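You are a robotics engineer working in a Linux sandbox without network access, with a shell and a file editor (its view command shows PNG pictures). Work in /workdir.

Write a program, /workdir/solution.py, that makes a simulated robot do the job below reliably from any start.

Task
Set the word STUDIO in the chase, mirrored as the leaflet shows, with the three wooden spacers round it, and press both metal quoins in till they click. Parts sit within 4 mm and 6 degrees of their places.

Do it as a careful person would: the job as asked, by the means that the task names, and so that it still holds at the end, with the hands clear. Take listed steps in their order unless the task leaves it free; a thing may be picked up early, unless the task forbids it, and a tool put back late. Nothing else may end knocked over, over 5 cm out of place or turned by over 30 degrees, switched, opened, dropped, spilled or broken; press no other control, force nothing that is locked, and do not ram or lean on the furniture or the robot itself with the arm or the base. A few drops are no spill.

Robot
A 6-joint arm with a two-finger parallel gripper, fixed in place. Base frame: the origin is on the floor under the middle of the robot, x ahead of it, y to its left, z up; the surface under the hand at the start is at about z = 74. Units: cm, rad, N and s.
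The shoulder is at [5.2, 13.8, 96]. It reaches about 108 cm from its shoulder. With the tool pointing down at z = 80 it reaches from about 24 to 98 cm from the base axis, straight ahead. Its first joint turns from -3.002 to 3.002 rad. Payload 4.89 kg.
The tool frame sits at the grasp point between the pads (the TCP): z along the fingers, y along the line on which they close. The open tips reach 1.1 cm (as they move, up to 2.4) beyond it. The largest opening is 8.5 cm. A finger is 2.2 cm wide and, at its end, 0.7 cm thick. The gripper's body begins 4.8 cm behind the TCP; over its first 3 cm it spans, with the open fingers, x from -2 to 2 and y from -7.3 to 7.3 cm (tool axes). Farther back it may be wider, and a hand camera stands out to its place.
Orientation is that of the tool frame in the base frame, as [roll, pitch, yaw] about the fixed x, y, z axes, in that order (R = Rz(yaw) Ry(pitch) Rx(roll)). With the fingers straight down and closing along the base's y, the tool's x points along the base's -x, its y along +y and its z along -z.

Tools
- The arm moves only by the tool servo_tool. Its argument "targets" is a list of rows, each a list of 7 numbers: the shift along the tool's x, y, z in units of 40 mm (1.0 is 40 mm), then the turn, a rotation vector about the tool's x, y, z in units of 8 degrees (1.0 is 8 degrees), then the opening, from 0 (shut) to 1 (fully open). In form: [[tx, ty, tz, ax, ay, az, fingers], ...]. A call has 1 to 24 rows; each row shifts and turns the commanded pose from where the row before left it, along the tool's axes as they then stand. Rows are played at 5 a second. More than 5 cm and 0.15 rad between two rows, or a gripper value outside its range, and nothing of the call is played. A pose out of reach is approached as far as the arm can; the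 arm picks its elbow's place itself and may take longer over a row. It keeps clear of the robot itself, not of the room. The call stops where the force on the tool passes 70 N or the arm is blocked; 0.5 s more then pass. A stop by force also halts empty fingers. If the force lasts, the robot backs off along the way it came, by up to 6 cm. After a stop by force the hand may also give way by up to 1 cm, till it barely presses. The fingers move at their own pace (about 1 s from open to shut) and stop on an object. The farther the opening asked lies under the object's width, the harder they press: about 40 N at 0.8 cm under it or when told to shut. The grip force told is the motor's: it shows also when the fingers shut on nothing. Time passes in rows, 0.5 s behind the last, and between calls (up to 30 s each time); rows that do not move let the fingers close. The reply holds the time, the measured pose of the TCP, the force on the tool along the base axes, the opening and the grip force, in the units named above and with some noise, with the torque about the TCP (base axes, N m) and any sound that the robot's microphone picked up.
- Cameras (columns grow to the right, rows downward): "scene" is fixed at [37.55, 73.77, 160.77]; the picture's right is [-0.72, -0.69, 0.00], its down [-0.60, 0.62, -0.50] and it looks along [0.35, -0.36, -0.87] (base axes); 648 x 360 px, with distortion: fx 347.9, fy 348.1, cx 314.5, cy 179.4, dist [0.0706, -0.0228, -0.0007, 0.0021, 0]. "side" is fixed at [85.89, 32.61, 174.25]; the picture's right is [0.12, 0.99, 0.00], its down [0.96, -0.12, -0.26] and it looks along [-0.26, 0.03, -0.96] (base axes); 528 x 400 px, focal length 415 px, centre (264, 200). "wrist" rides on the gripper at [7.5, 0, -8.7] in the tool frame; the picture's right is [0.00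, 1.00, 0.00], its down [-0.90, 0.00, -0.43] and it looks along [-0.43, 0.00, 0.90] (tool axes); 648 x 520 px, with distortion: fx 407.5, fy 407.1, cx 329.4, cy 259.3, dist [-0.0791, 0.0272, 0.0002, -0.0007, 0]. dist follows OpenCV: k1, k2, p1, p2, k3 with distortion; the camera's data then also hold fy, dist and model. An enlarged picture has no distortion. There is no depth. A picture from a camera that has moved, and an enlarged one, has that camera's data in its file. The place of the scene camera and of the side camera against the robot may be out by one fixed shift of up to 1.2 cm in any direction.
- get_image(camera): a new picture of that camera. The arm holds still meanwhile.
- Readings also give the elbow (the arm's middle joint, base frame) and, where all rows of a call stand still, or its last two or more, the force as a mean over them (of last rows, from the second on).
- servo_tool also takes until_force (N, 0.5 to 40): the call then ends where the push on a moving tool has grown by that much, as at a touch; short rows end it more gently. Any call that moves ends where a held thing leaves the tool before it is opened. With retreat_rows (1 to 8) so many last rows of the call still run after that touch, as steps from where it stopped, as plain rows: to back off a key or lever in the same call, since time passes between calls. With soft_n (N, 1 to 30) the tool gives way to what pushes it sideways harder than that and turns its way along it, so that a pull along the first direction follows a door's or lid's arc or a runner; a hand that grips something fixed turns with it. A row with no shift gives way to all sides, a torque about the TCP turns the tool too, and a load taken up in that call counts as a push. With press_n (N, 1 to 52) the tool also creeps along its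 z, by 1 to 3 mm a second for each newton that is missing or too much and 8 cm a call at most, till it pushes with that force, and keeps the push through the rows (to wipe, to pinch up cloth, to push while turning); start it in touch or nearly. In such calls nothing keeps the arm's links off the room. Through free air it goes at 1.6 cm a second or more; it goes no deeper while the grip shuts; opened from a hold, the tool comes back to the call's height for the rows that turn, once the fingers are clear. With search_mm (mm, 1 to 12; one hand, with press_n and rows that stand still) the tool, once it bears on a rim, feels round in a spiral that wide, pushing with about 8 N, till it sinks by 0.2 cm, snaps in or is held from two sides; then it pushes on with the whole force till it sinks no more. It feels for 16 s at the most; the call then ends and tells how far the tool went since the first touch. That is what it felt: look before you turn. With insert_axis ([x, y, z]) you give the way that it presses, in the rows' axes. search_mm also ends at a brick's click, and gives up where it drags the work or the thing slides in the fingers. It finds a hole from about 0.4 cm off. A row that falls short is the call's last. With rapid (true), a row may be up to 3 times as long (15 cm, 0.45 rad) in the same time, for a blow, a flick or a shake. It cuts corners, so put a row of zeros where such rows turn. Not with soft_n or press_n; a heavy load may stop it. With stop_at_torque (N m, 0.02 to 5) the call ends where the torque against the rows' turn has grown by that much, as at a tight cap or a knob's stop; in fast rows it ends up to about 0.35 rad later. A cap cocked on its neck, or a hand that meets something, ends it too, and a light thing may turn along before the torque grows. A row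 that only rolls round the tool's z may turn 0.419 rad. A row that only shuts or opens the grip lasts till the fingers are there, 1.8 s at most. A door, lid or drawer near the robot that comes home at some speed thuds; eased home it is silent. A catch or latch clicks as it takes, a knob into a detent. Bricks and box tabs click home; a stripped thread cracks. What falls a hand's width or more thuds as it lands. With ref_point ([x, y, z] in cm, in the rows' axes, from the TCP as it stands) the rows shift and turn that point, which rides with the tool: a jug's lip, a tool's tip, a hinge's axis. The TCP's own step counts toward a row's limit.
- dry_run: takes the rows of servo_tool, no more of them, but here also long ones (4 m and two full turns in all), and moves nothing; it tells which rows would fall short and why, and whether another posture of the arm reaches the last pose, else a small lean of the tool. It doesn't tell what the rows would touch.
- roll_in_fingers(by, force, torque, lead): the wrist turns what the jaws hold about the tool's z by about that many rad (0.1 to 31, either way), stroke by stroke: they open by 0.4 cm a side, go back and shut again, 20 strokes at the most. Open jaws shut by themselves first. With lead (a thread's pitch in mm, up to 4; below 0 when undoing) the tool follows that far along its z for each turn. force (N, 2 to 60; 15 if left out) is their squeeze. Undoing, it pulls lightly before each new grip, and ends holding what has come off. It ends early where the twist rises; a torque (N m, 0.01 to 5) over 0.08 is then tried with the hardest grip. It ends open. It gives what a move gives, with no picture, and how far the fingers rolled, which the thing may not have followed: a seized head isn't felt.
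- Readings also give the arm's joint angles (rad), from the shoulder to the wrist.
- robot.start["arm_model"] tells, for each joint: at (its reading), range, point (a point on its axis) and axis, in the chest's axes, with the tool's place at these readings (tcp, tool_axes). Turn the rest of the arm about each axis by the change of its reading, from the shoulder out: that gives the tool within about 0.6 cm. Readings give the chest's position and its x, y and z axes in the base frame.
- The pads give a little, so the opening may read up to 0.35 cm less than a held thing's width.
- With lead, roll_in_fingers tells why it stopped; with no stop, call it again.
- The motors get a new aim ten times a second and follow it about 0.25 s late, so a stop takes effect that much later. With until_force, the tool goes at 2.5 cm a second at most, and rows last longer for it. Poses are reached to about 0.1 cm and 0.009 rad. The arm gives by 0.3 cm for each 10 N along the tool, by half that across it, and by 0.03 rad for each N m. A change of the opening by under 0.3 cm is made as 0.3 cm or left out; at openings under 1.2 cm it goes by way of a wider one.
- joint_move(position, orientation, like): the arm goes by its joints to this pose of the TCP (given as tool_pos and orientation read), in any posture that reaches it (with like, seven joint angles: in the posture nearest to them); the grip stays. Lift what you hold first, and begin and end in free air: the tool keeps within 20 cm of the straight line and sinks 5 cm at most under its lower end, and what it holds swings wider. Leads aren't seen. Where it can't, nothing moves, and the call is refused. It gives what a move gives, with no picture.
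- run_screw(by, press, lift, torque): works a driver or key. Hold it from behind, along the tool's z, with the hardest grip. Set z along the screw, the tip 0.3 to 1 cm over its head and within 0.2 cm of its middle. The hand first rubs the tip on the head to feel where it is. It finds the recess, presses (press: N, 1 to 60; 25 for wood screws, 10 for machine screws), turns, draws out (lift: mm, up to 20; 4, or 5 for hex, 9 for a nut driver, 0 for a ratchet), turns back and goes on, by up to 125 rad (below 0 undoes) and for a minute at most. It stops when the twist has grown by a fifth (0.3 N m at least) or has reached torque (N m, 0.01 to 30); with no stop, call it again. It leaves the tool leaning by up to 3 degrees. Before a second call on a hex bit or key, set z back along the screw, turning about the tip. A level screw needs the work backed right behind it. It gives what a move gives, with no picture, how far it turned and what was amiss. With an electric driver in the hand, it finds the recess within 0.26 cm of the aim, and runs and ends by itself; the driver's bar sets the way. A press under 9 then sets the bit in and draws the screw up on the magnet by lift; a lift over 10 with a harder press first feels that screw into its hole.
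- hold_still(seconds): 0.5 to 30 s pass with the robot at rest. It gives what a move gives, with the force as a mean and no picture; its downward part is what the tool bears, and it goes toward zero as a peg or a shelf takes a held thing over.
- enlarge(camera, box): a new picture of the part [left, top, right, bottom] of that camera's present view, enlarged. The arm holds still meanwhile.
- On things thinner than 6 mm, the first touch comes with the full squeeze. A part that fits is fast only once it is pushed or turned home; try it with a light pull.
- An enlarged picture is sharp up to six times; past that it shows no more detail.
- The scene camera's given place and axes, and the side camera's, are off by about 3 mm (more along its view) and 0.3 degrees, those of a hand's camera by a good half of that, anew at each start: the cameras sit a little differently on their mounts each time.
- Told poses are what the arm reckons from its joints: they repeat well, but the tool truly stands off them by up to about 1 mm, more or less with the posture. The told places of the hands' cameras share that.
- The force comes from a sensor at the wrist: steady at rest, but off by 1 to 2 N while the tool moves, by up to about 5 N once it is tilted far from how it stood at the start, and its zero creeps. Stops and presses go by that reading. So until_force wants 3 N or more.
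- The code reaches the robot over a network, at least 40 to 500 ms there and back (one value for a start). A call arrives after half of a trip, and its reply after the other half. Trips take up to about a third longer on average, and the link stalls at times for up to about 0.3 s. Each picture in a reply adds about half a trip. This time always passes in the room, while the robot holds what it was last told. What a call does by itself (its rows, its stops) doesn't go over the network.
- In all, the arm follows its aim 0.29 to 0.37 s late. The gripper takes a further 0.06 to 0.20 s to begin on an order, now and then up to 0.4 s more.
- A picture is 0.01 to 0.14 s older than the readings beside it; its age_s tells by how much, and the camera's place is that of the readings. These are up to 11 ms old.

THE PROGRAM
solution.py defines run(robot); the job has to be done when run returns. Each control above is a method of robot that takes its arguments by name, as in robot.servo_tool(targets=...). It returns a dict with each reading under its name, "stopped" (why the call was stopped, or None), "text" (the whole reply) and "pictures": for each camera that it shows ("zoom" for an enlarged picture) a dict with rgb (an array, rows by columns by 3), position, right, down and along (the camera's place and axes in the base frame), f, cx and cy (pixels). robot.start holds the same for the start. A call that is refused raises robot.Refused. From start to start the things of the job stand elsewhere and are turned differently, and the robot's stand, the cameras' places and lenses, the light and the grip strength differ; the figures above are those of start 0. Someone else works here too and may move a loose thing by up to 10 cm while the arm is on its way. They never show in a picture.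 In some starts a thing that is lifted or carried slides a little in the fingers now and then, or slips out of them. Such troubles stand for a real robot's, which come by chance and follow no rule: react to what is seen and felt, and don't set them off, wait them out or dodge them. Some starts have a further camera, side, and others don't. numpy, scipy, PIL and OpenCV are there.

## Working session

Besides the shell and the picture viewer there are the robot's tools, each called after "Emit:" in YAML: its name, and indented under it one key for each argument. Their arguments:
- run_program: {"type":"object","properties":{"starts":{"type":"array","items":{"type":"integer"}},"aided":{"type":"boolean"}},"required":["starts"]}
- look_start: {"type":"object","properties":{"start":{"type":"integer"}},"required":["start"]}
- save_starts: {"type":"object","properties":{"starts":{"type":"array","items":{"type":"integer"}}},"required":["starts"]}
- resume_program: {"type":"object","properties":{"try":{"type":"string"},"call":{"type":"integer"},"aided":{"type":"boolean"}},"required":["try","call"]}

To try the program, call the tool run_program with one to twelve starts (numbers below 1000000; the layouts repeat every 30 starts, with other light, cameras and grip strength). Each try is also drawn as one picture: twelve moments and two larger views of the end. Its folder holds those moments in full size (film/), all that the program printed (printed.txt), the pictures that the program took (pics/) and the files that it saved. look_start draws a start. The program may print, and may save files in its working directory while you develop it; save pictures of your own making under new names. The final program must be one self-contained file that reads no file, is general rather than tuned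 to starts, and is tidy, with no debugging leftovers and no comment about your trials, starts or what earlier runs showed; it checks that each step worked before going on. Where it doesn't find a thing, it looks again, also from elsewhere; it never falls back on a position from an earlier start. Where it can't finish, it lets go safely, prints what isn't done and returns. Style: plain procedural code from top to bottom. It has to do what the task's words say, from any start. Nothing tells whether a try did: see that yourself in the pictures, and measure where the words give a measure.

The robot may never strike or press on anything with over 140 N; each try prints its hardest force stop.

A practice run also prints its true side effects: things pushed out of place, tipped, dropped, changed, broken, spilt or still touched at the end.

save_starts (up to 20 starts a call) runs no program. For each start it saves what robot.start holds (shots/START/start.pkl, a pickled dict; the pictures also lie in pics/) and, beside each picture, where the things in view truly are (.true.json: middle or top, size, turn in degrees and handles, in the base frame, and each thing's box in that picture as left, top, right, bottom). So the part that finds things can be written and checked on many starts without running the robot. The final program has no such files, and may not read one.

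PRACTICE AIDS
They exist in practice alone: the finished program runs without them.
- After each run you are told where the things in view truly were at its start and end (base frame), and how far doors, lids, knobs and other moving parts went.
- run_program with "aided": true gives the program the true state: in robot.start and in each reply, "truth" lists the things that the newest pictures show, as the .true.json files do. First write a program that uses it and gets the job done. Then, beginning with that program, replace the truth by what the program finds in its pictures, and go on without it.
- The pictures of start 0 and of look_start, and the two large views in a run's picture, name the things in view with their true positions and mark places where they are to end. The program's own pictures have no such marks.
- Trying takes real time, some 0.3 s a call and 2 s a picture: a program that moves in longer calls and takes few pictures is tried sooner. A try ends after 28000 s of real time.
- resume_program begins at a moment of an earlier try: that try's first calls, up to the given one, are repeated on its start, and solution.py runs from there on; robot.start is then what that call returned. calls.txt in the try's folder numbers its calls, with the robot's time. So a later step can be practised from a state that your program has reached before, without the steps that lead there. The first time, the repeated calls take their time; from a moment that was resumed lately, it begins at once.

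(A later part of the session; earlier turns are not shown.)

Emit:
run_program:
  starts: [28,11,22,8]
  aided: true

```text
start 28: the program ran to its end; ended at 1317 s after 794 calls; force stops 0; side effects: none; picture: runs/019_start28/film.png
truly, at the start (base frame, cm): wide furniture bar middle [72.0, 23.5, 74.9], turned 100.0 degrees; narrow furniture bar middle [43.9, 10.8, 74.9], turned -98.0 degrees; short furniture block middle [54.1, 39.1, 74.9], turned 1.0 degrees; letter o block middle [74.4, 6.9, 75.2], turned 79.0 degrees; letter i block middle [72.8, -1.2, 75.2], turned -59.0 degrees; letter d block middle [57.3, -11.8, 75.2], turned -13.0 degrees; letter u block middle [42.1, 30.9, 75.2], turned -3.0 degrees; letter t block middle [50.7, 60.1, 75.2], turned -28.0 degrees; letter s block middle [65.2, 39.0, 75.2], turned -61.0 degrees; short spring quoin middle [80.4, -15.4, 74.8], turned -66.0 degrees; long spring quoin middle [57.3, -2.3, 74.8], turned -34.0 degrees; letter n block middle [58.0, 50.0, 75.2], turned -88.0 degrees
truly, at the end (base frame, cm): wide furniture bar middle [61.4, 20.0, 75.7], turned 90.0 degrees; narrow furniture bar middle [54.2, 20.0, 75.7], turned -90.0 degrees; short furniture block middle [57.6, 29.1, 75.7], turned -90.0 degrees; letter o block middle [57.7, 26.0, 76.0], turned 90.0 degrees; letter i block middle [57.7, 23.5, 76.0], turned -90.0 degrees; letter d block middle [57.7, 21.1, 76.0], turned -90.0 degrees; letter u block middle [57.7, 17.8, 76.0], turned -90.0 degrees; letter t block middle [57.7, 14.6, 76.0], turned -90.0 degrees; letter s block middle [57.7, 11.5, 76.0], turned -90.0 degrees; short spring quoin middle [57.6, 8.9, 75.9], turned -90.0 degrees; long spring quoin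 middle [52.4, 20.0, 75.9], turned -90.0 degrees; letter n block middle [58.0, 50.0, 75.2], turned -88.0 degrees; leaflet middle [91.9, 20.0, 87.3], turned -90.0 degrees; letter l block middle [48.5, -12.5, 75.2], turned -92.0 degrees
wide bar: test drop
wide bar: the fingers can't get behind it
O: test drop
S: test drop
narrow bar: test drop
STUDIO is set and both quoins are pressed in.
END done 11 clicks 2 calls 794 t 1317.2 cpu 106

start 11: the program ran to its end; ended at 1166 s after 685 calls; force stops 0; side effects: none; picture: runs/019_start11/film.png
truly, at the start (base frame, cm): wide furniture bar middle [74.7, 38.7, 74.9], turned 107.0 degrees; narrow furniture bar middle [49.7, 30.7, 74.9], turned 96.0 degrees; short furniture block middle [70.4, 63.4, 74.9], turned 91.0 degrees; letter o block middle [70.4, 9.3, 75.2], turned -53.0 degrees; letter i block middle [47.8, 11.6, 75.2], turned 83.0 degrees; letter d block middle [70.5, -1.2, 75.2], turned 140.0 degrees; letter u block middle [52.5, 61.7, 75.2], turned -3.0 degrees; letter t block middle [49.3, 49.7, 75.2], turned 171.0 degrees; letter s block middle [43.8, 31.9, 75.2], turned 4.0 degrees; short spring quoin middle [46.5, -6.8, 74.8], turned 15.0 degrees; long spring quoin middle [57.4, 8.5, 74.8], turned -115.0 degrees; letter l block middle [53.5, -2.5, 75.2], turned -92.0 degrees
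truly, at the end (base frame, cm): 
wide bar: test drop
block: test drop
D: test drop
S: stopped in row 2: the held thing left the tool
narrow bar: test drop
long quoin: stopped in row 16: the held thing left the tool
STUDIO is set and both quoins are pressed in.
END done 11 clicks 2 calls 685 t 1166.4 cpu 78

start 22: the program ran to its end; ended at 1074 s after 612 calls; force stops 0; side effects: none; picture: runs/019_start22/film.png
truly, at the start (base frame, cm): wide furniture bar middle [78.9, 23.4, 74.9], turned 64.0 degrees; narrow furniture bar middle [47.9, 34.0, 74.9], turned -89.0 degrees; short furniture block middle [61.5, 67.2, 74.9], turned -28.0 degrees; letter o block middle [62.1, -3.3, 75.2], turned 112.0 degrees; letter i block middle [71.9, -1.7, 75.2], turned 74.0 degrees; letter d block middle [56.0, -18.9, 75.2], turned -47.0 degrees; letter u block middle [54.2, 55.3, 75.2], turned -139.0 degrees; letter t block middle [68.6, 44.7, 75.2], turned -136.0 degrees; letter s block middle [76.3, 41.4, 75.2], turned -151.0 degrees; short spring quoin middle [69.6, 5.9, 74.8], turned -109.0 degrees; long spring quoin middle [80.4, -4.3, 74.8], turned 154.0 degrees; letter l block middle [53.5, -7.5, 75.2], turned -92.0 degrees
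truly, at the end (base frame, cm): wide furniture bar middle [66.5, 25.0, 75.7], turned -90.0 degrees; narrow furniture bar middle [59.3, 25.0, 75.7], turned -90.0 degrees; short furniture block middle [62.7, 34.1, 75.7], turned -90.0 degrees; letter o block middle [62.7, 31.0, 76.0], turned 90.0 degrees; letter i block middle [62.7, 28.5, 76.0], turned 90.0 degrees; letter d block middle [62.7, 26.1, 76.0], turned -90.0 degrees; letter u block middle [62.7, 22.7, 76.0], turned -90.0 degrees; letter t block middle [62.7, 19.5, 76.0], turned -90.0 degrees; letter s block middle [62.7, 16.4, 76.0], turned -90.0 degrees; short spring quoin middle [62.6, 13.8, 75.9], turned -90.0 degrees; long spring quoin middle [57.5, 25.0, 75.8], turned 91.0 degrees; letter n block middle [63.0, 55.0, 75.2], turned -88.0 degrees; letter l block middle [53.5, -7.5, 75.2], turned -92.0 degrees; leaflet middle [98.1, 25.2, 87.3], turned -91.0 degrees
wide bar: test drop
wide bar: it is no longer where it was
narrow bar: test drop
long quoin: test drop
STUDIO is set and both quoins are pressed in.
END done 11 clicks 2 calls 612 t 1074.0 cpu 84

start 8: the program ran to its end; ended at 1390 s after 720 calls; force stops 0; side effects: none; picture: runs/019_start8/film.png
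truly, at the start (base frame, cm): wide furniture bar middle [68.0, 30.7, 74.9], turned -93.0 degrees; narrow furniture bar middle [43.2, 13.5, 74.9], turned 77.0 degrees; short furniture block middle [73.7, 47.4, 74.9], turned 123.0 degrees; letter o block middle [45.8, -3.2, 75.2], turned 112.0 degrees; letter i block middle [74.3, -20.4, 75.2], turned -81.0 degrees; letter d block middle [65.2, -9.5, 75.2], turned -24.0 degrees; letter u block middle [54.8, 42.6, 75.2], turned -166.0 degrees; letter t block middle [48.0, 61.7, 75.2], turned 161.0 degrees; letter s block middle [61.9, 39.5, 75.2], turned -165.0 degrees; short spring quoin middle [70.2, -2.3, 74.8], turned 88.0 degrees; long spring quoin middle [54.0, -5.4, 74.8], turned 26.0 degrees; letter l block middle [48.5, -12.5, 75.2], turned -92.0 degrees; leaflet middle [90.9, 11.2, 87.3], turned -87.0 degrees
truly, at the end (base frame, cm): wide furniture bar middle [61.5, 20.0, 75.7], turned -90.0 degrees; narrow furniture bar middle [54.0, 21.5, 76.7], turned 90.0 degrees; short furniture block middle [57.7, 29.1, 75.7], turned 90.0 degrees; letter o block middle [57.7, 26.0, 76.0], turned -90.0 degrees; letter i block middle [57.7, 23.5, 76.0], turned -90.0 degrees; letter d block middle [57.7, 21.1, 76.0], turned -90.0 degrees; letter u block middle [57.7, 17.8, 76.0], turned -90.0 degrees; letter t block middle [57.7, 14.6, 76.0], turned -90.0 degrees; letter s block middle [57.7, 11.5, 76.0], turned -90.0 degrees; short spring quoin middle [70.2, -2.3, 74.8], turned 88.0 degrees; long spring quoin middle [54.0, -5.4, 74.8], turned 26.0 degrees; letter n block middle [58.0, 50.0, 75.2], turned -88.0 degrees; leaflet middle [90.9, 11.2, 87.3], turned -87.0 degrees
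wide bar: test drop
block: it is no longer where it was
O: test drop
U: test drop
T: test drop
narrow bar: test drop
narrow bar: the fingers did not get hold of it
Giving up: the narrow bar could not be set
Not done: narrow bar, long quoin, short quoin
END done 8 clicks 0 calls 720 t 1389.6 cpu 130
```

```bash
cd /workdir && ls && ls src dev && wc -l src/*.py && ls -d */019* 2>/dev/null; ls runs 2>/dev/null | tail -20
```

```text
dev
pics
runs
shots
solution.py
src
start0
trace.txt
v
dev:
bench.py
chase_rough.json
cv.py
ed.py
edge.py
glyph_D.npy
glyph_I.npy
glyph_L.npy
glyph_N.npy
glyph_O.npy
glyph_S.npy
glyph_T.npy
glyph_U.npy
glyph_b.npy
grab_hand.py
lib.py
mk.sh
mont.py
plansim.py
pr.sh
scores.py
show.py
slides.py
t1.py
t10.py
t11.py
t12.py
t13.py
t14.py
t15.py
t16.py
t17.py
t18.py
t19.py
t2.py
t20.py
t21.py
t22.py
t23.py
t24.py
t25.py
t26.py
t27.py
t3.py
t4.py
t5.py
t6.py
t7.py
t8.py
t9.py
tile.py
tr.sh
truth.py
x_base.py
x_collect.py
x_debug.py
x_drop.py
x_head.py
x_mech.py

src:
p1_shapes.py
p2_arm.py
p3_cam.py
p4_chase.py
p5_find.py
p6_plan.py
p7_work.py
  263 src/p1_shapes.py
  129 src/p2_arm.py
  135 src/p3_cam.py
  104 src/p4_chase.py
  249 src/p5_find.py
  216 src/p6_plan.py
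  328 src/p7_work.py
 1424 total
runs/019_start11
runs/019_start22
runs/019_start28
runs/019_start8
017_start20
017_start21
017_start22
017_start23
017_start24
017_start25
017_start26
017_start27
017_start28
017_start29
018_start11
018_start16
018_start18
018_start22
018_start26
018_start28
019_start11
019_start22
019_start28
019_start8
```

```bash
cd /workdir && cat src/p7_work.py
```

```text
# ---------------------------------------------------------------- handling a part

def held_pose(job):
    return job["tool"] @ inv(job["grip"])


def holding(job):
    return job["width"] > span_of(job["held"], job["grip"]) - 0.45


def check_hold(job):
    if job["held"] and not holding(job):
        raise Trouble("it slipped out of the fingers")


def pick(job, name, T, grip, opening):
    """Take up a part, after a last look that it is still there."""
    tool, width = T @ grip, span_of(name, grip)
    travel(job, backed(tool, 3.2), opening)
    seen, support, _ = fit_edges([snap(job)], EDGES[name], T, (0.2, 0.2, 0.05, 0, 0, 0.02), (7, 5, 3), fixtures(job))
    if support < 0.42 or apart(seen, T)[0] > 0.45:
        raise Trouble("it is no longer where it was")
    met = move(job, tool, 0.4, until_force=5)
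    if not met:
        set_fingers(job, width - 0.9)
    if met or abs(job["width"] - width) > 0.35:
        set_fingers(job, opening)
        move(job, backed(job["aim"], 3))
        raise Trouble("the fingers did not get hold of it")
    job["held"], job["grip"], job["clicked"] = name, inv(T) @ job["tool"], False
    job["locked"].discard(name)
    job["grip"][:3, :3] = grip[:3, :3]
    job["grip"][np.argmax(abs(grip[:3, 1])), 3] = grip[np.argmax(abs(grip[:3, 1])), 3]
    del job["parts"][name]
    move(job, shifted(job["aim"], 1.5 * UP), 0.7)
    check_hold(job)


def let_go(job, spare):
    """Open the fingers by a little and draw the hand back; a part that stands on an edge is toppled on the way."""
    name, job["held"] = job["held"], None
    job["parts"][name] = held_pose(job)
    set_fingers(job, max(job["width"], span_of(name, job["grip"])) + spare)
    if on_edge(job["parts"][name]):
        feel(job, -2.5 * unit(job["aim"][:3, 2] * (1, 1, 0)), 6.0, 0.25)
    move(job, backed(job["aim"], 3), 1.0)


def measure_grip(job, view):
    """See whether the part has stayed, sagged or turned in the fingers. Returns whether it was made out.

    The freer a fit is, the better it has to be; nothing slides upward.
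    """
    expected, best = held_pose(job), 0.35
    radii = (18, 14, 10, 7, 5, 4)
    for sag, freedom, steps, doubt in ((0, (0.02, 0.03, 0, 0, 0, 0.003), (6, 5, 4), 0),
                                       (0.3, (0.04, 0.03, 0.2, 0, 0, 0.003), radii[1:], 0.1),
                                       (0, (0.3, 0.03, 0.3, 0.01, 0.15, 0.003), radii, 0.25)):
        T, fit, _ = fit_edges([view], EDGES[job["held"]], shifted(expected, -sag * UP), freedom, steps, axes=job["tool"])
        if fit - doubt > best and T[2, 3] < expected[2, 3] + 0.15:
            job["grip"], best = inv(T) @ job["tool"], fit - doubt
    return best > 0.35


def put_down(job, T):
    """Set the held part on the table, after a look that the place is free."""
    over = shifted(T, 2.8 * UP)
    travel(job, over @ job["grip"])
    check_hold(job)
    view = snap(job)
    measure_grip(job, view)
    note_parts(job, spot_parts(job, [view]))
    if gaps([part_box(job["held"], T)], obstacles(job)).min() < 1:
        raise Trouble("the free place has been taken")
    settle(job, over @ job["grip"])
    met = feel(job, -3.6 * UP, step=0.25)
    check_hold(job)
    if not met or held_pose(job)[2, 3] > T[2, 3] + 1:
        raise Trouble("it did not come down on the table")
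    let_go(job, 0.5 if on_edge(T) else 1.0)


# ---------------------------------------------------------------- work in the chase

def in_chase(job):
    """The pose of the held part in the chase's frame."""
    return inv(job["chase"]) @ held_pose(job)


def misfit(job, name, T):
    """How far the worst corner of a part is from where it belongs."""
    home = corners(part_box(name, job["chase"] @ seat_of(name)))
    return min(norm(corners(part_box(name, T @ twin)) - home, axis=1).max() for twin in twins(name))


def grope(job, by, force=4.0, step=0.12):
    """Shift the tool along the chase's axes. Returns whether it met something."""
    met = feel(job, job["chase"][:3, :3] @ by, force, step)
    check_hold(job)
    return met


def bring_over(job, T, height):
    """Bring the held part over a pose in the chase's frame, see how it is held, and lower it to a height above it.
    Returns whether it got there without meeting anything."""
    over = job["chase"] @ shifted(T, 3.1 * UP)
    travel(job, over @ job["grip"])
    check_hold(job)
    if not measure_grip(job, snap(job)):
        raise Trouble("it has shifted in the fingers")
    settle(job, over @ job["grip"])
    return not grope(job, (height - 3.1) * UP, step=0.3)


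def fingertips_to(job, place, heading):
    """Bring the tips of the shut fingers down to a place in the chase. Returns the height that they got to."""
    over = job["chase"] @ facing_down((place[0], place[1], 4.2 + tip_reach(0)), heading)
    travel(job, over, 0)
    settle(job, over)
    grope(job, (place[2] - 4.2) * UP, step=0.3)
    return (inv(job["chase"]) @ job["tool"])[2, 3] - tip_reach(0)


def shove(job, name, axis, sign, aside=0.0, beyond=0.5):
    """Push a part along one of the chase's axes with the fingertips, till it stops or is at its place."""
    T, seat, ahead = inv(job["chase"]) @ job["parts"][name], seat_of(name), sign * np.eye(3)[axis]
    start = np.r_[T[:2, 3], 1.2] - (half_extent(name, T, axis) + 1.6) * ahead + aside * np.eye(3)[1 - axis]
    if fingertips_to(job, start, -90 * axis) > T[2, 3] + 0.7:
        raise Trouble("the fingers can't get behind it")
    grope(job, ((seat[:3, 3] - start) @ ahead - half_extent(name, seat, axis) - 1.1 + beyond) * ahead, 5.0, 0.2)
    move(job, shifted(job["aim"], -0.4 * job["chase"][:3, :3] @ ahead))
    move(job, shifted(job["aim"], 3 * UP))
    T[axis, 3] = seat[axis, 3]
    job["parts"][name] = job["chase"] @ T


def seat_type(job, name):
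    """Lower the block or a letter in front of its place and against its left neighbour, then push it back."""
    entry = shifted(seat_of(name), (0.55, -1.45, 0))
    if not any(bring_over(job, entry, 0.5 if name == "block" else 1.45) for _ in range(2)):
        raise Trouble("it met something on its way down")
    if not grope(job, (-1.2, 0, 0)) or abs(in_chase(job)[0, 3] - SEAT[name][0]) > 0.45:
        raise Trouble("it does not meet its neighbour where it should")
    move(job, shifted(job["aim"], 0.06 * job["chase"][:3, 0]))
    if not grope(job, -2 * UP, step=0.2) or in_chase(job)[2, 3] - entry[2, 3] > 0.6:
        raise Trouble("it does not reach the bed")
    let_go(job, 0.5)
    shove(job, name, 1, 1)


def seat_bar(job, name):
    """Dip a bar's left end into the chase, slide it up to the wall, and lower the rest."""
    if not any(bring_over(job, shifted(seat_of(name), (0.7, -0.5, 0)), 1.35) for _ in range(2)):
        raise Trouble("it met something on its way down")
    if name == "narrow bar":
        if not grope(job, (0, 1.1, 0)):
            raise Trouble("it does not meet the letters")
        move(job, shifted(job["aim"], -0.04 * job["chase"][:3, 1]))
    move(job, job["aim"] @ pose(y=4.5), until_force=5)
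    if not grope(job, (-1.7, 0, 0)):
        raise Trouble("its end does not go in")
    T = seat_of(name)
    T[:2, 3] = in_chase(job)[:2, 3] + (0.07, 0)
    move(job, job["chase"] @ T @ job["grip"], 0.12, until_force=4)
    let_go(job, 0.7)
    job["parts"][name] = job["chase"] @ T
    if name == "wide bar":
        shove(job, name, 1, 1)


def seat_quoin(job, name):
    """Stand a quoin in its pocket, trying a little to either side if it catches."""
    for aside in (0, 0, -0.2, 0.2):
        if bring_over(job, seat_of(name) @ pose((0, aside, 0)), 1.4):
            grope(job, -1.7 * UP)
            if in_chase(job)[2, 3] - seat_of(name)[2, 3] < 0.8:
                let_go(job, 0.8)
                return
    raise Trouble("it does not go into its pocket")


def press_quoin(job, name):
    """Press on a quoin, harder and harder till it clicks or is felt to be right down."""
    x, y, turn = SEAT[name]
    down = abs(fingertips_to(job, (x, y, 1.8), -turn) - SIZE[name][2]) < 0.06
    for force in (30, 52):
        play(job, [job["aim"]] * 20, press_n=force)
        if job["clicked"]:
            break
    if job["clicked"] or down:
        job["locked"].add(name)
    move(job, shifted(job["aim"], 3 * UP), 1.0)


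def coax(job, name):
    """Push home a wooden part that lies just beside its place, or partly on the rim."""
    T = inv(job["chase"]) @ job["parts"][name]
    x, y = T[:2, 3] - SEAT[name][:2]
    if name in BARS:
        if abs(x) > 0.06:
            shove(job, name, 0, -np.sign(x), beyond=0.03)
        lagging = -np.sign(T[0, 0] * T[1, 0])
        for aside in (6 * lagging, -6 * lagging):
            shove(job, name, 1, 1, aside)
        for end in (-8.5, 8.5):
            fingertips_to(job, (end, SEAT[name][1], 1.6), 0)
    else:
        if x > 0.15:
            shove(job, name, 0, -1)
        shove(job, name, 1, 1)


def recover(job):
    """After a mishap, get the hand clear, and put down on the table what it still holds."""
    for _ in range(3):
        name, job["aim"] = job["held"], job["tool"]
        if name and not holding(job):
            job["parts"][name] = shifted(held_pose(job), (job["table"] + 1.5 - held_pose(job)[2, 3]) * UP)
            job["held"] = None
        move(job, raised(job, job["aim"], job["table"] + 8), 1.0)
        if not job["held"]:
            return
        place = free_place(job, name, job["grip"], rest_of(held_pose(job)), held_pose(job))
        if place is None:
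            break
        try:
            put_down(job, place)
        except Trouble as trouble:
            print(f"{name}: {trouble}")
    if job["held"]:
        feel(job, (job["table"] - job["aim"][2, 3]) * UP, step=0.3)
        let_go(job, 1.0)


# ---------------------------------------------------------------- the job

TOLERANCE = 0.4  # how far any corner of a part may be from its place
MOST_STEPS = 18  # for one part


def prepare(job):
    """Find the chase, the leaflet and the parts. The stretch of table that they stand on serves to put things down."""
    find_chase(job)
    views = survey(job, 44, 1.0)
    if "leaflet" not in job:
        views += survey(job, 52, 1.3)
    measure_chase(job)
    note_parts(job, spot_parts(job, [dict(view, eye=view["told"] @ job["mount"]) for view in views]))
    job["area"] = cv2.convexHull(np.vstack([corners(a_box)[:, :2] for a_box in obstacles(job)]).astype(np.float32))


def advance(job, name):
    """Look where a part is and take the next step with it, or mark it as done."""
    T = locate(job, name)
    off = misfit(job, name, T)
    close = off < (0.9 if name in QUOINS else 2.8)
    if (close and name in job["locked"]) if name in QUOINS else off < TOLERANCE:
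        job["done"].append(name)
        job["parts"][name] = job["chase"] @ seat_of(name)
    elif close and job["pushes"][name] < 3:
        job["pushes"][name] += 1
        (press_quoin if name in QUOINS else coax)(job, name)
    else:
        job["pushes"][name] = 0
        if plan := plan_seating(job, name, T):
            pick(job, name, *plan)
            (seat_bar if name in BARS else seat_quoin if name in QUOINS else seat_type)(job, name)
        elif plan := plan_shift(job, name, T):
            pick(job, name, T, *plan[:2])
            put_down(job, plan[2])
        else:
            raise Trouble("there is no way to take it")


def review(job):
    """Look over the chase. A part that is no longer seen in its place is to be done again."""
    views = look_twice(job, job["chase"][:3, 3], 31)
    for name in list(job["done"]):
        score, _, T = fit_part(job, views, name, job["chase"] @ seat_of(name))
        if score < 0.8 * SURE or misfit(job, name, T) > TOLERANCE:
            job["done"].remove(name)


def set_parts(job, names):
    """Set the parts in their order. Where one does not go in, check those that went in before it."""
    baulked = False
    while name := next((name for name in names if name not in job["done"]), None):
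        job["steps"][name] += 1
        if job["steps"][name] > MOST_STEPS:
            raise Trouble(f"the {name} could not be set")
        try:
            if baulked:
                review(job)
            else:
                advance(job, name)
            baulked = False
        except Trouble as trouble:
            print(f"{name}: {trouble}")
            baulked = job["held"] and holding(job)
            recover(job)


def new_job(robot):
    start = robot.start
    job = {"robot": robot, "shoulder": np.add(start["chest position"], start["arm_model"]["point"][0]),
           "opening": OPEN, "table": TABLE, "mount": np.eye(4), "held": None, "clicked": False,
           "parts": {}, "last seen": {}, "done": [], "locked": set(),
           "steps": dict.fromkeys(SEAT, 0), "pushes": dict.fromkeys(SEAT, 0)}
    read(job, start)
    job["aim"] = job["tool"]
    job["camera"] = inv(job["tool"]) @ as_view(start["pictures"]["wrist"])["eye"]
    return job


def run(robot):
    job = new_job(robot)
    try:
        prepare(job)
        for names in ([name for name in SEAT if name not in QUOINS], SEAT):
            set_parts(job, names)
            review(job)
            set_parts(job, names)
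    except (Trouble, robot.Refused) as trouble:
        print(f"Giving up: {trouble}")
        recover(job)
    move(job, raised(job, job["aim"], job["table"] + 22), until_force=10)
    left = [name for name in SEAT if name not in job["done"]]
    print("Not done: " + ", ".join(left) if left else "STUDIO is set and both quoins are pressed in.")
```

```bash
cd /workdir && cat src/p1_shapes.py src/p2_arm.py
```

```text
"""Lock up the word STUDIO in a printer's chase, in the order that the leaflet shows.

Lengths are in cm and poses are 4x4 matrices. The chase's frame lies on its bed, in the middle of
the opening, with x to the right and y to the top of the leaflet's view from above. A part's frame
lies in its middle, with z up and, for a letter, y towards its head. All state is in the dict `job`.
"""
import itertools

import cv2
import numpy as np
from numpy.linalg import inv, norm
from scipy.spatial.transform import Rotation

# ---------------------------------------------------------------- the things

SIZE = {
    "wide bar": (20.6, 2.5, 1.9), "block": (2.5, 5.08, 1.9), "narrow bar": (20.6, 1.7, 1.9),
    "O": (3.6, 5.08, 2.33), "I": (1.4, 5.08, 2.33), "D": (3.4, 5.08, 2.33), "U": (3.3, 5.08, 2.33),
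    "T": (3.1, 5.08, 2.33), "S": (3.1, 5.08, 2.33), "L": (2.8, 5.08, 2.33), "N": (3.5, 5.08, 2.33),
    "long quoin": (5.8, 1.7, 2.1), "short quoin": (4.4, 1.7, 2.1),
}
BARS = ("wide bar", "narrow bar")
QUOINS = ("long quoin", "short quoin")
# x, y and turn of each part in the chase, in the order of work
SEAT = {
    "wide bar": (0, 3.46, 0), "block": (-9.085, -0.33, 0),
    "O": (-6.035, -0.33, 0), "I": (-3.535, -0.33, 0), "D": (-1.135, -0.33, 0),
    "U": (2.215, -0.33, 0), "T": (5.415, -0.33, 0), "S": (8.515, -0.33, 0),
    "narrow bar": (0, -3.79, 0), "long quoin": (0, -5.575, 0), "short quoin": (11.2, -0.4, 90),
}
# outlines of the raised, mirrored faces in 0.1 mm, with the ink on the left of each line
GLYPH = {
    "O": "0,228 -47,221 -88,198 -117,165 -139,123 -153,68 -158,0 -153,-68 -139,-123 -117,-165 -88,-198 "
         "-47,-221 0,-228 47,-221 88,-198 117,-165 139,-123 153,-68 158,0 153,68 139,123 117,165 88,198 47,221;"
         "0,159 41,147 72,113 89,63 94,0 89,-63 72,-113 41,-147 0,-159 -41,-147 -72,-113 -89,-63 -94,0 "
         "-89,63 -72,113 -41,147",
    "I": "-49,227 -49,-227 49,-227 49,227",
    "D": "10,227 -38,217 -75,196 -107,163 -127,128 -142,80 -148,0 -142,-80 -127,-128 -107,-163 -75,-196 "
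         "-38,-217 10,-227 149,-227 149,227;"
         "12,156 81,156 81,-156 12,-156 -21,-144 -54,-114 -75,-60 -80,0 -75,60 -54,114 -21,144",
    "U": "-142,227 -142,-70 -138,-108 -126,-149 -104,-184 -74,-210 -37,-224 0,-227 37,-224 74,-210 104,-184 "
         "126,-149 138,-108 142,-70 142,227 76,227 76,-72 65,-113 42,-146 0,-157 -42,-146 -65,-113 -76,-72 -76,227",
    "T": "-133,227 -133,157 -32,157 -32,-227 32,-227 32,157 133,157 133,227",
    "S": "-19,228 -60,220 -91,199 -113,167 -126,118 -66,106 -54,136 -32,160 4,164 38,156 57,128 56,91 43,68 "
         "15,53 -68,25 -107,-3 -128,-40 -135,-85 -130,-143 -104,-195 -47,-225 8,-227 45,-222 85,-203 116,-164 "
         "133,-107 74,-94 60,-130 36,-153 -4,-162 -49,-153 -73,-121 -71,-75 -43,-45 53,-12 91,13 115,54 121,114 "
         "108,169 81,203 40,222",
    "L": "54,227 54,-157 -117,-157 -117,-227 117,-227 117,227",
    "N": "-150,227 -150,-227 -63,-227 91,114 150,-215 150,227 68,227 -87,-112 -87,227",
}
RELIEF = 0.2
# colours as log(red / green) and log(green / blue), with the chase's bed as white
TINT = {"wide bar": (0.25, 0.18), "block": (0.25, 0.18), "narrow bar": (0.075, 0.16), "ink": (0.055, 0.03),
        "long quoin": (0.01, 0.01), "short quoin": (0.135, 0.5), **dict.fromkeys(GLYPH, (0.14, 0.25))}
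PLATE = (-14.3, 16.0, -9.36, 7.6, -0.8, 0.0)
WALLS = ((-12.135, -10.335, -8.24, 6.51), (-10.335, 13.865, 4.71, 6.51), (12.065, 13.865, -8.24, 4.71),
         (-10.335, 12.065, -8.24, -6.44), (-10.335, -2.935, -6.44, -4.71), (2.935, 12.065, -6.44, -4.71),
         (10.335, 12.065, -4.71, -2.635), (10.335, 12.065, 1.835, 4.71))
WALL_HEIGHT = 1.0
TABLE = 74.0
OPEN = 8.5
UP = np.array([0.0, 0.0, 1.0])


class Trouble(Exception):
    """A step did not go as planned."""


# ---------------------------------------------------------------- geometry

def pose(place=(0, 0, 0), x=0.0, y=0.0, z=0.0):
    """The pose at a place, turned by degrees about the fixed x, y and z axes."""
    T = np.eye(4)
    T[:3, :3] = Rotation.from_euler("xyz", [x, y, z], degrees=True).as_matrix()
    T[:3, 3] = place
    return T


def nudge(six):
    """The pose made of a shift and a rotation vector."""
    T = np.eye(4)
    T[:3, :3] = Rotation.from_rotvec(six[3:6]).as_matrix()
    T[:3, 3] = six[:3]
    return T


def shifted(T, by):
    moved = T.copy()
    moved[:3, 3] += by
    return moved


def apply(T, points):
    return np.asarray(points, float) @ T[:3, :3].T + T[:3, 3]


def unit(v):
    return v / norm(v, axis=-1, keepdims=True)


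def heading_of(v):
    return np.degrees(np.arctan2(v[1], v[0]))


def apart(A, B):
    """Distance and angle in degrees between two poses."""
    cosine = (np.trace(A[:3, :3].T @ B[:3, :3]) - 1) / 2
    return norm(A[:3, 3] - B[:3, 3]), np.degrees(np.arccos(np.clip(cosine, -1, 1)))


def box(T, span):
    """A box as its pose and half sizes, from its span (x0, x1, y0, y1, z0, z1) in the frame T."""
    ends = np.reshape(span, (3, 2)).astype(float)
    return shifted(T, T[:3, :3] @ ends.mean(1)), abs(ends[:, 1] - ends[:, 0]) / 2


def part_box(name, T):
    return T, np.array(SIZE[name]) / 2


def half_extent(name, T, axis):
    """How far a part at T reaches from its middle along an axis."""
    return abs(T[axis, :3]) @ SIZE[name] / 2


def corners(a_box):
    return apply(a_box[0], np.array(list(itertools.product((-1, 1), repeat=3))) * a_box[1])


def gaps(boxes, others):
    """The gap between each box and each other box along their best separating axis; below 0 they overlap."""
    A, a = (np.array(v)[:, None] for v in zip(*boxes))
    B, b = (np.array(v)[None] for v in zip(*others))
    U, V = np.broadcast_arrays(A[..., :3, :3].swapaxes(-1, -2), B[..., :3, :3].swapaxes(-1, -2))
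    across = np.cross(U[:, :, :, None], V[:, :, None]).reshape(*U.shape[:2], 9, 3)
    axes = unit(np.concatenate([U, V, across + 1e-7], axis=2))
    span = abs(axes @ (A - B)[..., :3, 3:]) - abs(axes @ A[..., :3, :3]) @ a[..., None]
    return (span - abs(axes @ B[..., :3, :3]) @ b[..., None]).max(axis=(2, 3))


def hidden(boxes, eye, points):
    """Which points a box hides from the eye."""
    if not boxes:
        return np.zeros(len(points), bool)
    T, half = (np.array(v) for v in zip(*boxes))
    start, ray = (points - T[:, None, :3, 3]) @ T[:, :3, :3], (eye - points) @ T[:, :3, :3] + 1e-9
    one, two = (0.01 - half[:, None] - start) / ray, (half[:, None] - 0.01 - start) / ray
    return (np.minimum(one, two).max(2).clip(0) < np.maximum(one, two).min(2).clip(None, 1)).any(0)


def loft(rings):
    """The faces of a solid made of level rectangles (x0, x1, y0, y1, z), anticlockwise from outside."""
    points = np.array([[(x0, y0, z), (x1, y0, z), (x1, y1, z), (x0, y1, z)] for x0, x1, y0, y1, z in rings], float)
    sides = [[low[i - 1], low[i], high[i], high[i - 1]] for low, high in zip(points, points[1:]) for i in range(4)]
    return np.array(sides + [points[0][::-1], points[-1]])


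def normals(faces):
    return unit(np.cross(faces[:, 1] - faces[:, 0], faces[:, 2] - faces[:, 1]))


def part_faces(name):
    """A part's body, a hair smaller for its eased edges; a quoin tapers at its foot."""
    x, y, z = np.array(SIZE[name]) / 2 - 0.02
    if name in QUOINS:
        return loft([(0.23 - x, x - 0.23, 0.23 - y, y - 0.23, -z), (-x, x, -y, y, 0.5 - z), (-x, x, -y, y, z)])
    return loft([(-x, x, -y, y, -z), (-x, x, -y, y, z - RELIEF * (name in GLYPH))])


def ink_loops(name):
    """The dark marks on top of a part: a letter's face or a quoin's slot."""
    x, _, z = np.array(SIZE[name]) / 2
    if name in QUOINS:
        return [np.array([(0.3 - x, 0.05, z), (0.3 - x, -0.05, z), (x - 0.3, -0.05, z), (x - 0.3, 0.05, z)])]
    loops = [np.array([p.split(",") for p in text.split()], float) for text in GLYPH.get(name, "").split(";") if text]
    return [np.c_[loop / 100, np.full(len(loop), z)] for loop in loops]


def edge_points(a, b, left, right, facing, spacing=0.2):
    """Points along an edge: place, direction, the normals of its two faces, and how squarely
    both have to face the eye for the edge to show within the outline."""
    count = int(round(norm(b - a) / spacing))
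    return [np.r_[a + (b - a) * (i + 1) / (count + 1), unit(b - a), left, right, facing] for i in range(count)]


def solid_edges(faces, spacing):
    rows, met = [], {}
    for face, normal in zip(faces, normals(faces)):
        for a, b in zip(face, np.roll(face, -1, 0)):
            met[(*a, *b)] = normal
            if (*b, *a) in met:
                rows += edge_points(a, b, normal, met[(*b, *a)], 0, spacing)
    return rows


def part_edges(name):
    rows = solid_edges(FACES[name], 0.2)
    for loop in INK[name]:
        for a, b in zip(loop, np.roll(loop, -1, 0)):
            if name in QUOINS:
                rows += edge_points(a, b, UP, UP, 0.45)
            else:
                side = unit(np.cross(b - a, UP))
                rows += edge_points(a, b, UP, side, 1) + edge_points(a - RELIEF * UP, b - RELIEF * UP, -UP, side, 1)
    return np.array(rows)


def chase_edges():
    rows = [row for row in solid_edges(loft([PLATE[:5], PLATE[:4] + (0,)]), 0.4) if row[2] > -0.1]
    for wall in WALLS:
        rings = [(*wall, 0), (*wall, WALL_HEIGHT - 0.09), (*np.add(wall, (0.09, -0.09) * 2), WALL_HEIGHT)]
        rows += [row for row in solid_edges(loft(rings), 0.4) if row[2] > 0.8]
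    return np.array(rows)


def part_skin(name):
    """Points all over a part: place, normal and tint."""
    rows = []
    for face, normal in zip(FACES[name], normals(FACES[name])):
        one, two = face[1] - face[0], face[3] - face[0]
        shares = [np.linspace(0.15, norm(side) - 0.15, int(norm(side) / 0.3)) / norm(side) for side in (one, two)]
        for a, b in itertools.product(*shares):
            point = face[0] + a * one + b * two
            loops = INK[name] if name in GLYPH and normal[2] > 0.9 else ()
            depths = [cv2.pointPolygonTest(loop[:, :2].astype(np.float32), point[:2].tolist(), True) for loop in loops]
            inked = sum(depth > 0 for depth in depths) % 2
            if all(abs(depth) > 0.08 for depth in depths):
                rows.append(np.r_[point + inked * RELIEF * UP, normal, TINT["ink" if inked else name]])
    return np.array(rows)


def twins(name):
    """The turns after which a part looks and fits the same."""
    if name in ("O", "I") + QUOINS:
        return [pose(), pose(z=180)]
    return [pose()] if name in GLYPH else [pose(), pose(z=180), pose(x=180), pose(y=180)]


def rests(name):
    """The ways a part can lie that differ, the usual one first."""
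    if name in QUOINS:
        return [RESTS[i] for i in (1, 0, 3, 4)]
    return RESTS if name in GLYPH else [RESTS[i] for i in (0, 1, 4)][:2 if name in BARS else 3]


def rest_of(T):
    """The way of lying flat that is nearest to a pose."""
    return max(RESTS, key=lambda rest: T[2, :3] @ rest[2, :3])


FACES = {name: part_faces(name) for name in SIZE}
INK = {name: ink_loops(name) for name in SIZE}
EDGES = {name: part_edges(name) for name in SIZE}
SKIN = {name: part_skin(name) for name in SIZE}
CHASE_EDGES = chase_edges()
# the turns that bring each face of a part to the top
RESTS = [pose(), pose(x=90), pose(x=-90), pose(x=180), pose(y=90), pose(y=-90)]
# the leaflet's sheet, in a frame on the table under the middle of its front edge
SHEET = pose((0, 0, 0.55), x=60.2)
SHEET_SPAN = (-21, 21, 0, 29.7)
SHEET_EDGES = np.array(solid_edges(apply(SHEET, loft([SHEET_SPAN + (-0.05,), SHEET_SPAN + (0,)])), 1.0))


# ---------------------------------------------------------------- the arm and the hand

ARM_LENGTH, ARM_OFFSET, WRIST_OFFSET, HAND_LENGTH = 81.7, 13.4, 10.0, 24.2
ROLL_LIMIT = 3.0


def tip_reach(width):
    """How far the finger tips stand beyond the TCP at an opening."""
    return np.sqrt(5.6 ** 2 - (width / 2 - 0.65) ** 2) - 3.2


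def facing_down(place, heading, lean=0.0):
    """A tool pose with the camera's side towards the heading; a lean above 0 lifts that side."""
    return pose(place, x=180, z=heading) @ pose(y=lean)


def wrist_axes(job, place, along):
    """For a TCP and tool direction: the wrist's middle, the elbow's axis and the axis of the middle wrist joint."""
    wrist = place - HAND_LENGTH * along
    out = (wrist - job["shoulder"])[:2]
    swing = np.arctan2(out[1], out[0]) - np.arcsin(min(1.0, ARM_OFFSET / norm(out)))
    side = np.array([-np.sin(swing), np.cos(swing), 0])
    return wrist, side, unit(np.cross(along, side))


def wrist_roll(job, T):
    ahead = wrist_axes(job, T[:3, 3], T[:3, 2])[2]
    return np.arctan2(ahead @ T[:3, 1], -ahead @ T[:3, 0])


def in_reach(job, T, margin=1.0):
    """Whether the arm gets to a pose in its usual posture; a margin of 1 leaves room for small moves round it."""
    wrist, side, ahead = wrist_axes(job, T[:3, 3], T[:3, 2])
    forearm_end = wrist - WRIST_OFFSET * ahead - ARM_OFFSET * side
    return (16 + 2 * margin < norm(forearm_end - job["shoulder"]) < ARM_LENGTH - 0.4 - 0.8 * margin
            and forearm_end[2] > job["table"] + 14 + margin and norm((wrist - job["shoulder"])[:2]) > 25 + 2 * margin
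            and abs(T[:3, 2] @ side) < 0.88 - 0.04 * margin and abs(wrist_roll(job, T)) < ROLL_LIMIT - 0.08 * margin)


def finger_boxes(T, width):
    """Tip, blade and linkage of one finger, then of the other."""
    end, y = tip_reach(width), width / 2
    spans = ((-1.1, 1.1, y, y + 0.65, end - 0.6, end), (-1.1, 1.1, y, y + 1.2, end - 3.8, end - 0.6),
             (-2, 2, y, max(y + 3.1, 6.4), -8, end - 3.8))
    return [box(T, np.multiply(span, (1, 1, side, side, 1, 1))) for side in (1, -1) for span in spans]


def body_boxes(job, T):
    """The gripper's body, what is mounted on it, the wrist and the end of the forearm."""
    wrist, side, ahead = wrist_axes(job, T[:3, 3], T[:3, 2])
    frame = np.eye(4)
    frame[:3] = np.c_[ahead, side, np.cross(ahead, side), wrist]
    return [box(T, (-2, 2, -4.3, 4.3, -8, -4.8)), box(T, (-4, 4, -4, 4, -30, -8)),
            box(T, (-5.6, -3, -1.6, 1.6, -11.5, -6.8)), box(T, (3, 10, -1.5, 1.5, -12.5, -8)),
            box(frame, (-17, 0, -8, 6, -5, 5)), box(frame, (-20, 0, -20, -8, -10, 10))]


def read(job, reply):
    """Keep the readings of a reply."""
    job["tool"] = pose(reply["tool_pos"], *np.degrees(reply["orientation"]))
    job["width"] = reply["grip_width"]
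    job["force"] = np.array(reply.get("mean force", reply["wrist_force"]))
    job["clicked"] |= any(word in str(reply.get("heard")) for word in ("click", "snap"))


def way(job, start, goal, step):
    """Poses from start to goal along a straight line, rolling the wrist the way that its joint allows."""
    roll, last_roll = wrist_roll(job, start), wrist_roll(job, goal)
    count = max(1, int(np.ceil(max(apart(start, goal)[0] / step, abs(last_roll - roll) / 0.13))))
    while True:
        poses = [start]
        for share in np.arange(1, count) / count:
            T = (1 - share) * start + share * goal
            along = unit(T[:3, 2])
            ahead = wrist_axes(job, T[:3, 3], along)[2]
            T[:3, :3] = np.c_[-ahead, np.cross(ahead, along), along]
            poses.append(T @ pose(z=np.degrees(roll + share * (last_roll - roll))))
        poses.append(goal)
        if max(apart(a, b)[1] for a, b in zip(poses, poses[1:])) < 8 or count > 90:
            return poses[1:]
        count += 1 + count // 6


def play(job, poses, **options):
    """Send the tool through the poses. Returns why it stopped early, or None."""
    for first in range(0, len(poses), 24):
        chain = [job["aim"]] + poses[first:first + 24]
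        rows = []
        for a, b in zip(chain, chain[1:]):
            step = inv(a) @ b
            turn = Rotation.from_matrix(step[:3, :3]).as_rotvec(degrees=True)
            rows.append([*(step[:3, 3] / 4).tolist(), *(turn / 8).tolist(), float(job["opening"] / OPEN)])
        reply = job["robot"].servo_tool(targets=rows, **options)
        read(job, reply)
        off, turned = apart(job["tool"], chain[-1])
        led = reply["stopped"] or "soft_n" in options or "press_n" in options
        astray = (off > 0.2 or turned > 1.0) and norm(job["force"]) < 5
        job["aim"] = job["tool"] if led or astray else chain[-1]
        if reply["stopped"]:
            return reply["stopped"]
    return None


def move(job, goal, step=3.0, **options):
    """Go to a pose in a straight line. Returns why the tool stopped early, or None."""
    return play(job, way(job, job["aim"], goal, step), **options)


def feel(job, by, force=4.0, step=0.12):
    """Shift the tool slowly. Returns whether it met something."""
    return bool(move(job, shifted(job["aim"], by), step, until_force=force))


def settle(job, goal):
    """Go to a pose near by and take out what the joints leave over."""
    move(job, goal, 1.0)
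    for _ in range(3):
        off, turned = apart(job["tool"], goal)
        if off < 0.06 and turned < 0.35:
            break
        error = inv(job["tool"]) @ goal
        move(job, job["aim"] @ nudge(0.7 * np.r_[error[:3, 3], Rotation.from_matrix(error[:3, :3]).as_rotvec()]))


def set_fingers(job, width):
    job["opening"] = float(np.clip(width, 0, OPEN))
    play(job, [job["aim"]] * 2)
```

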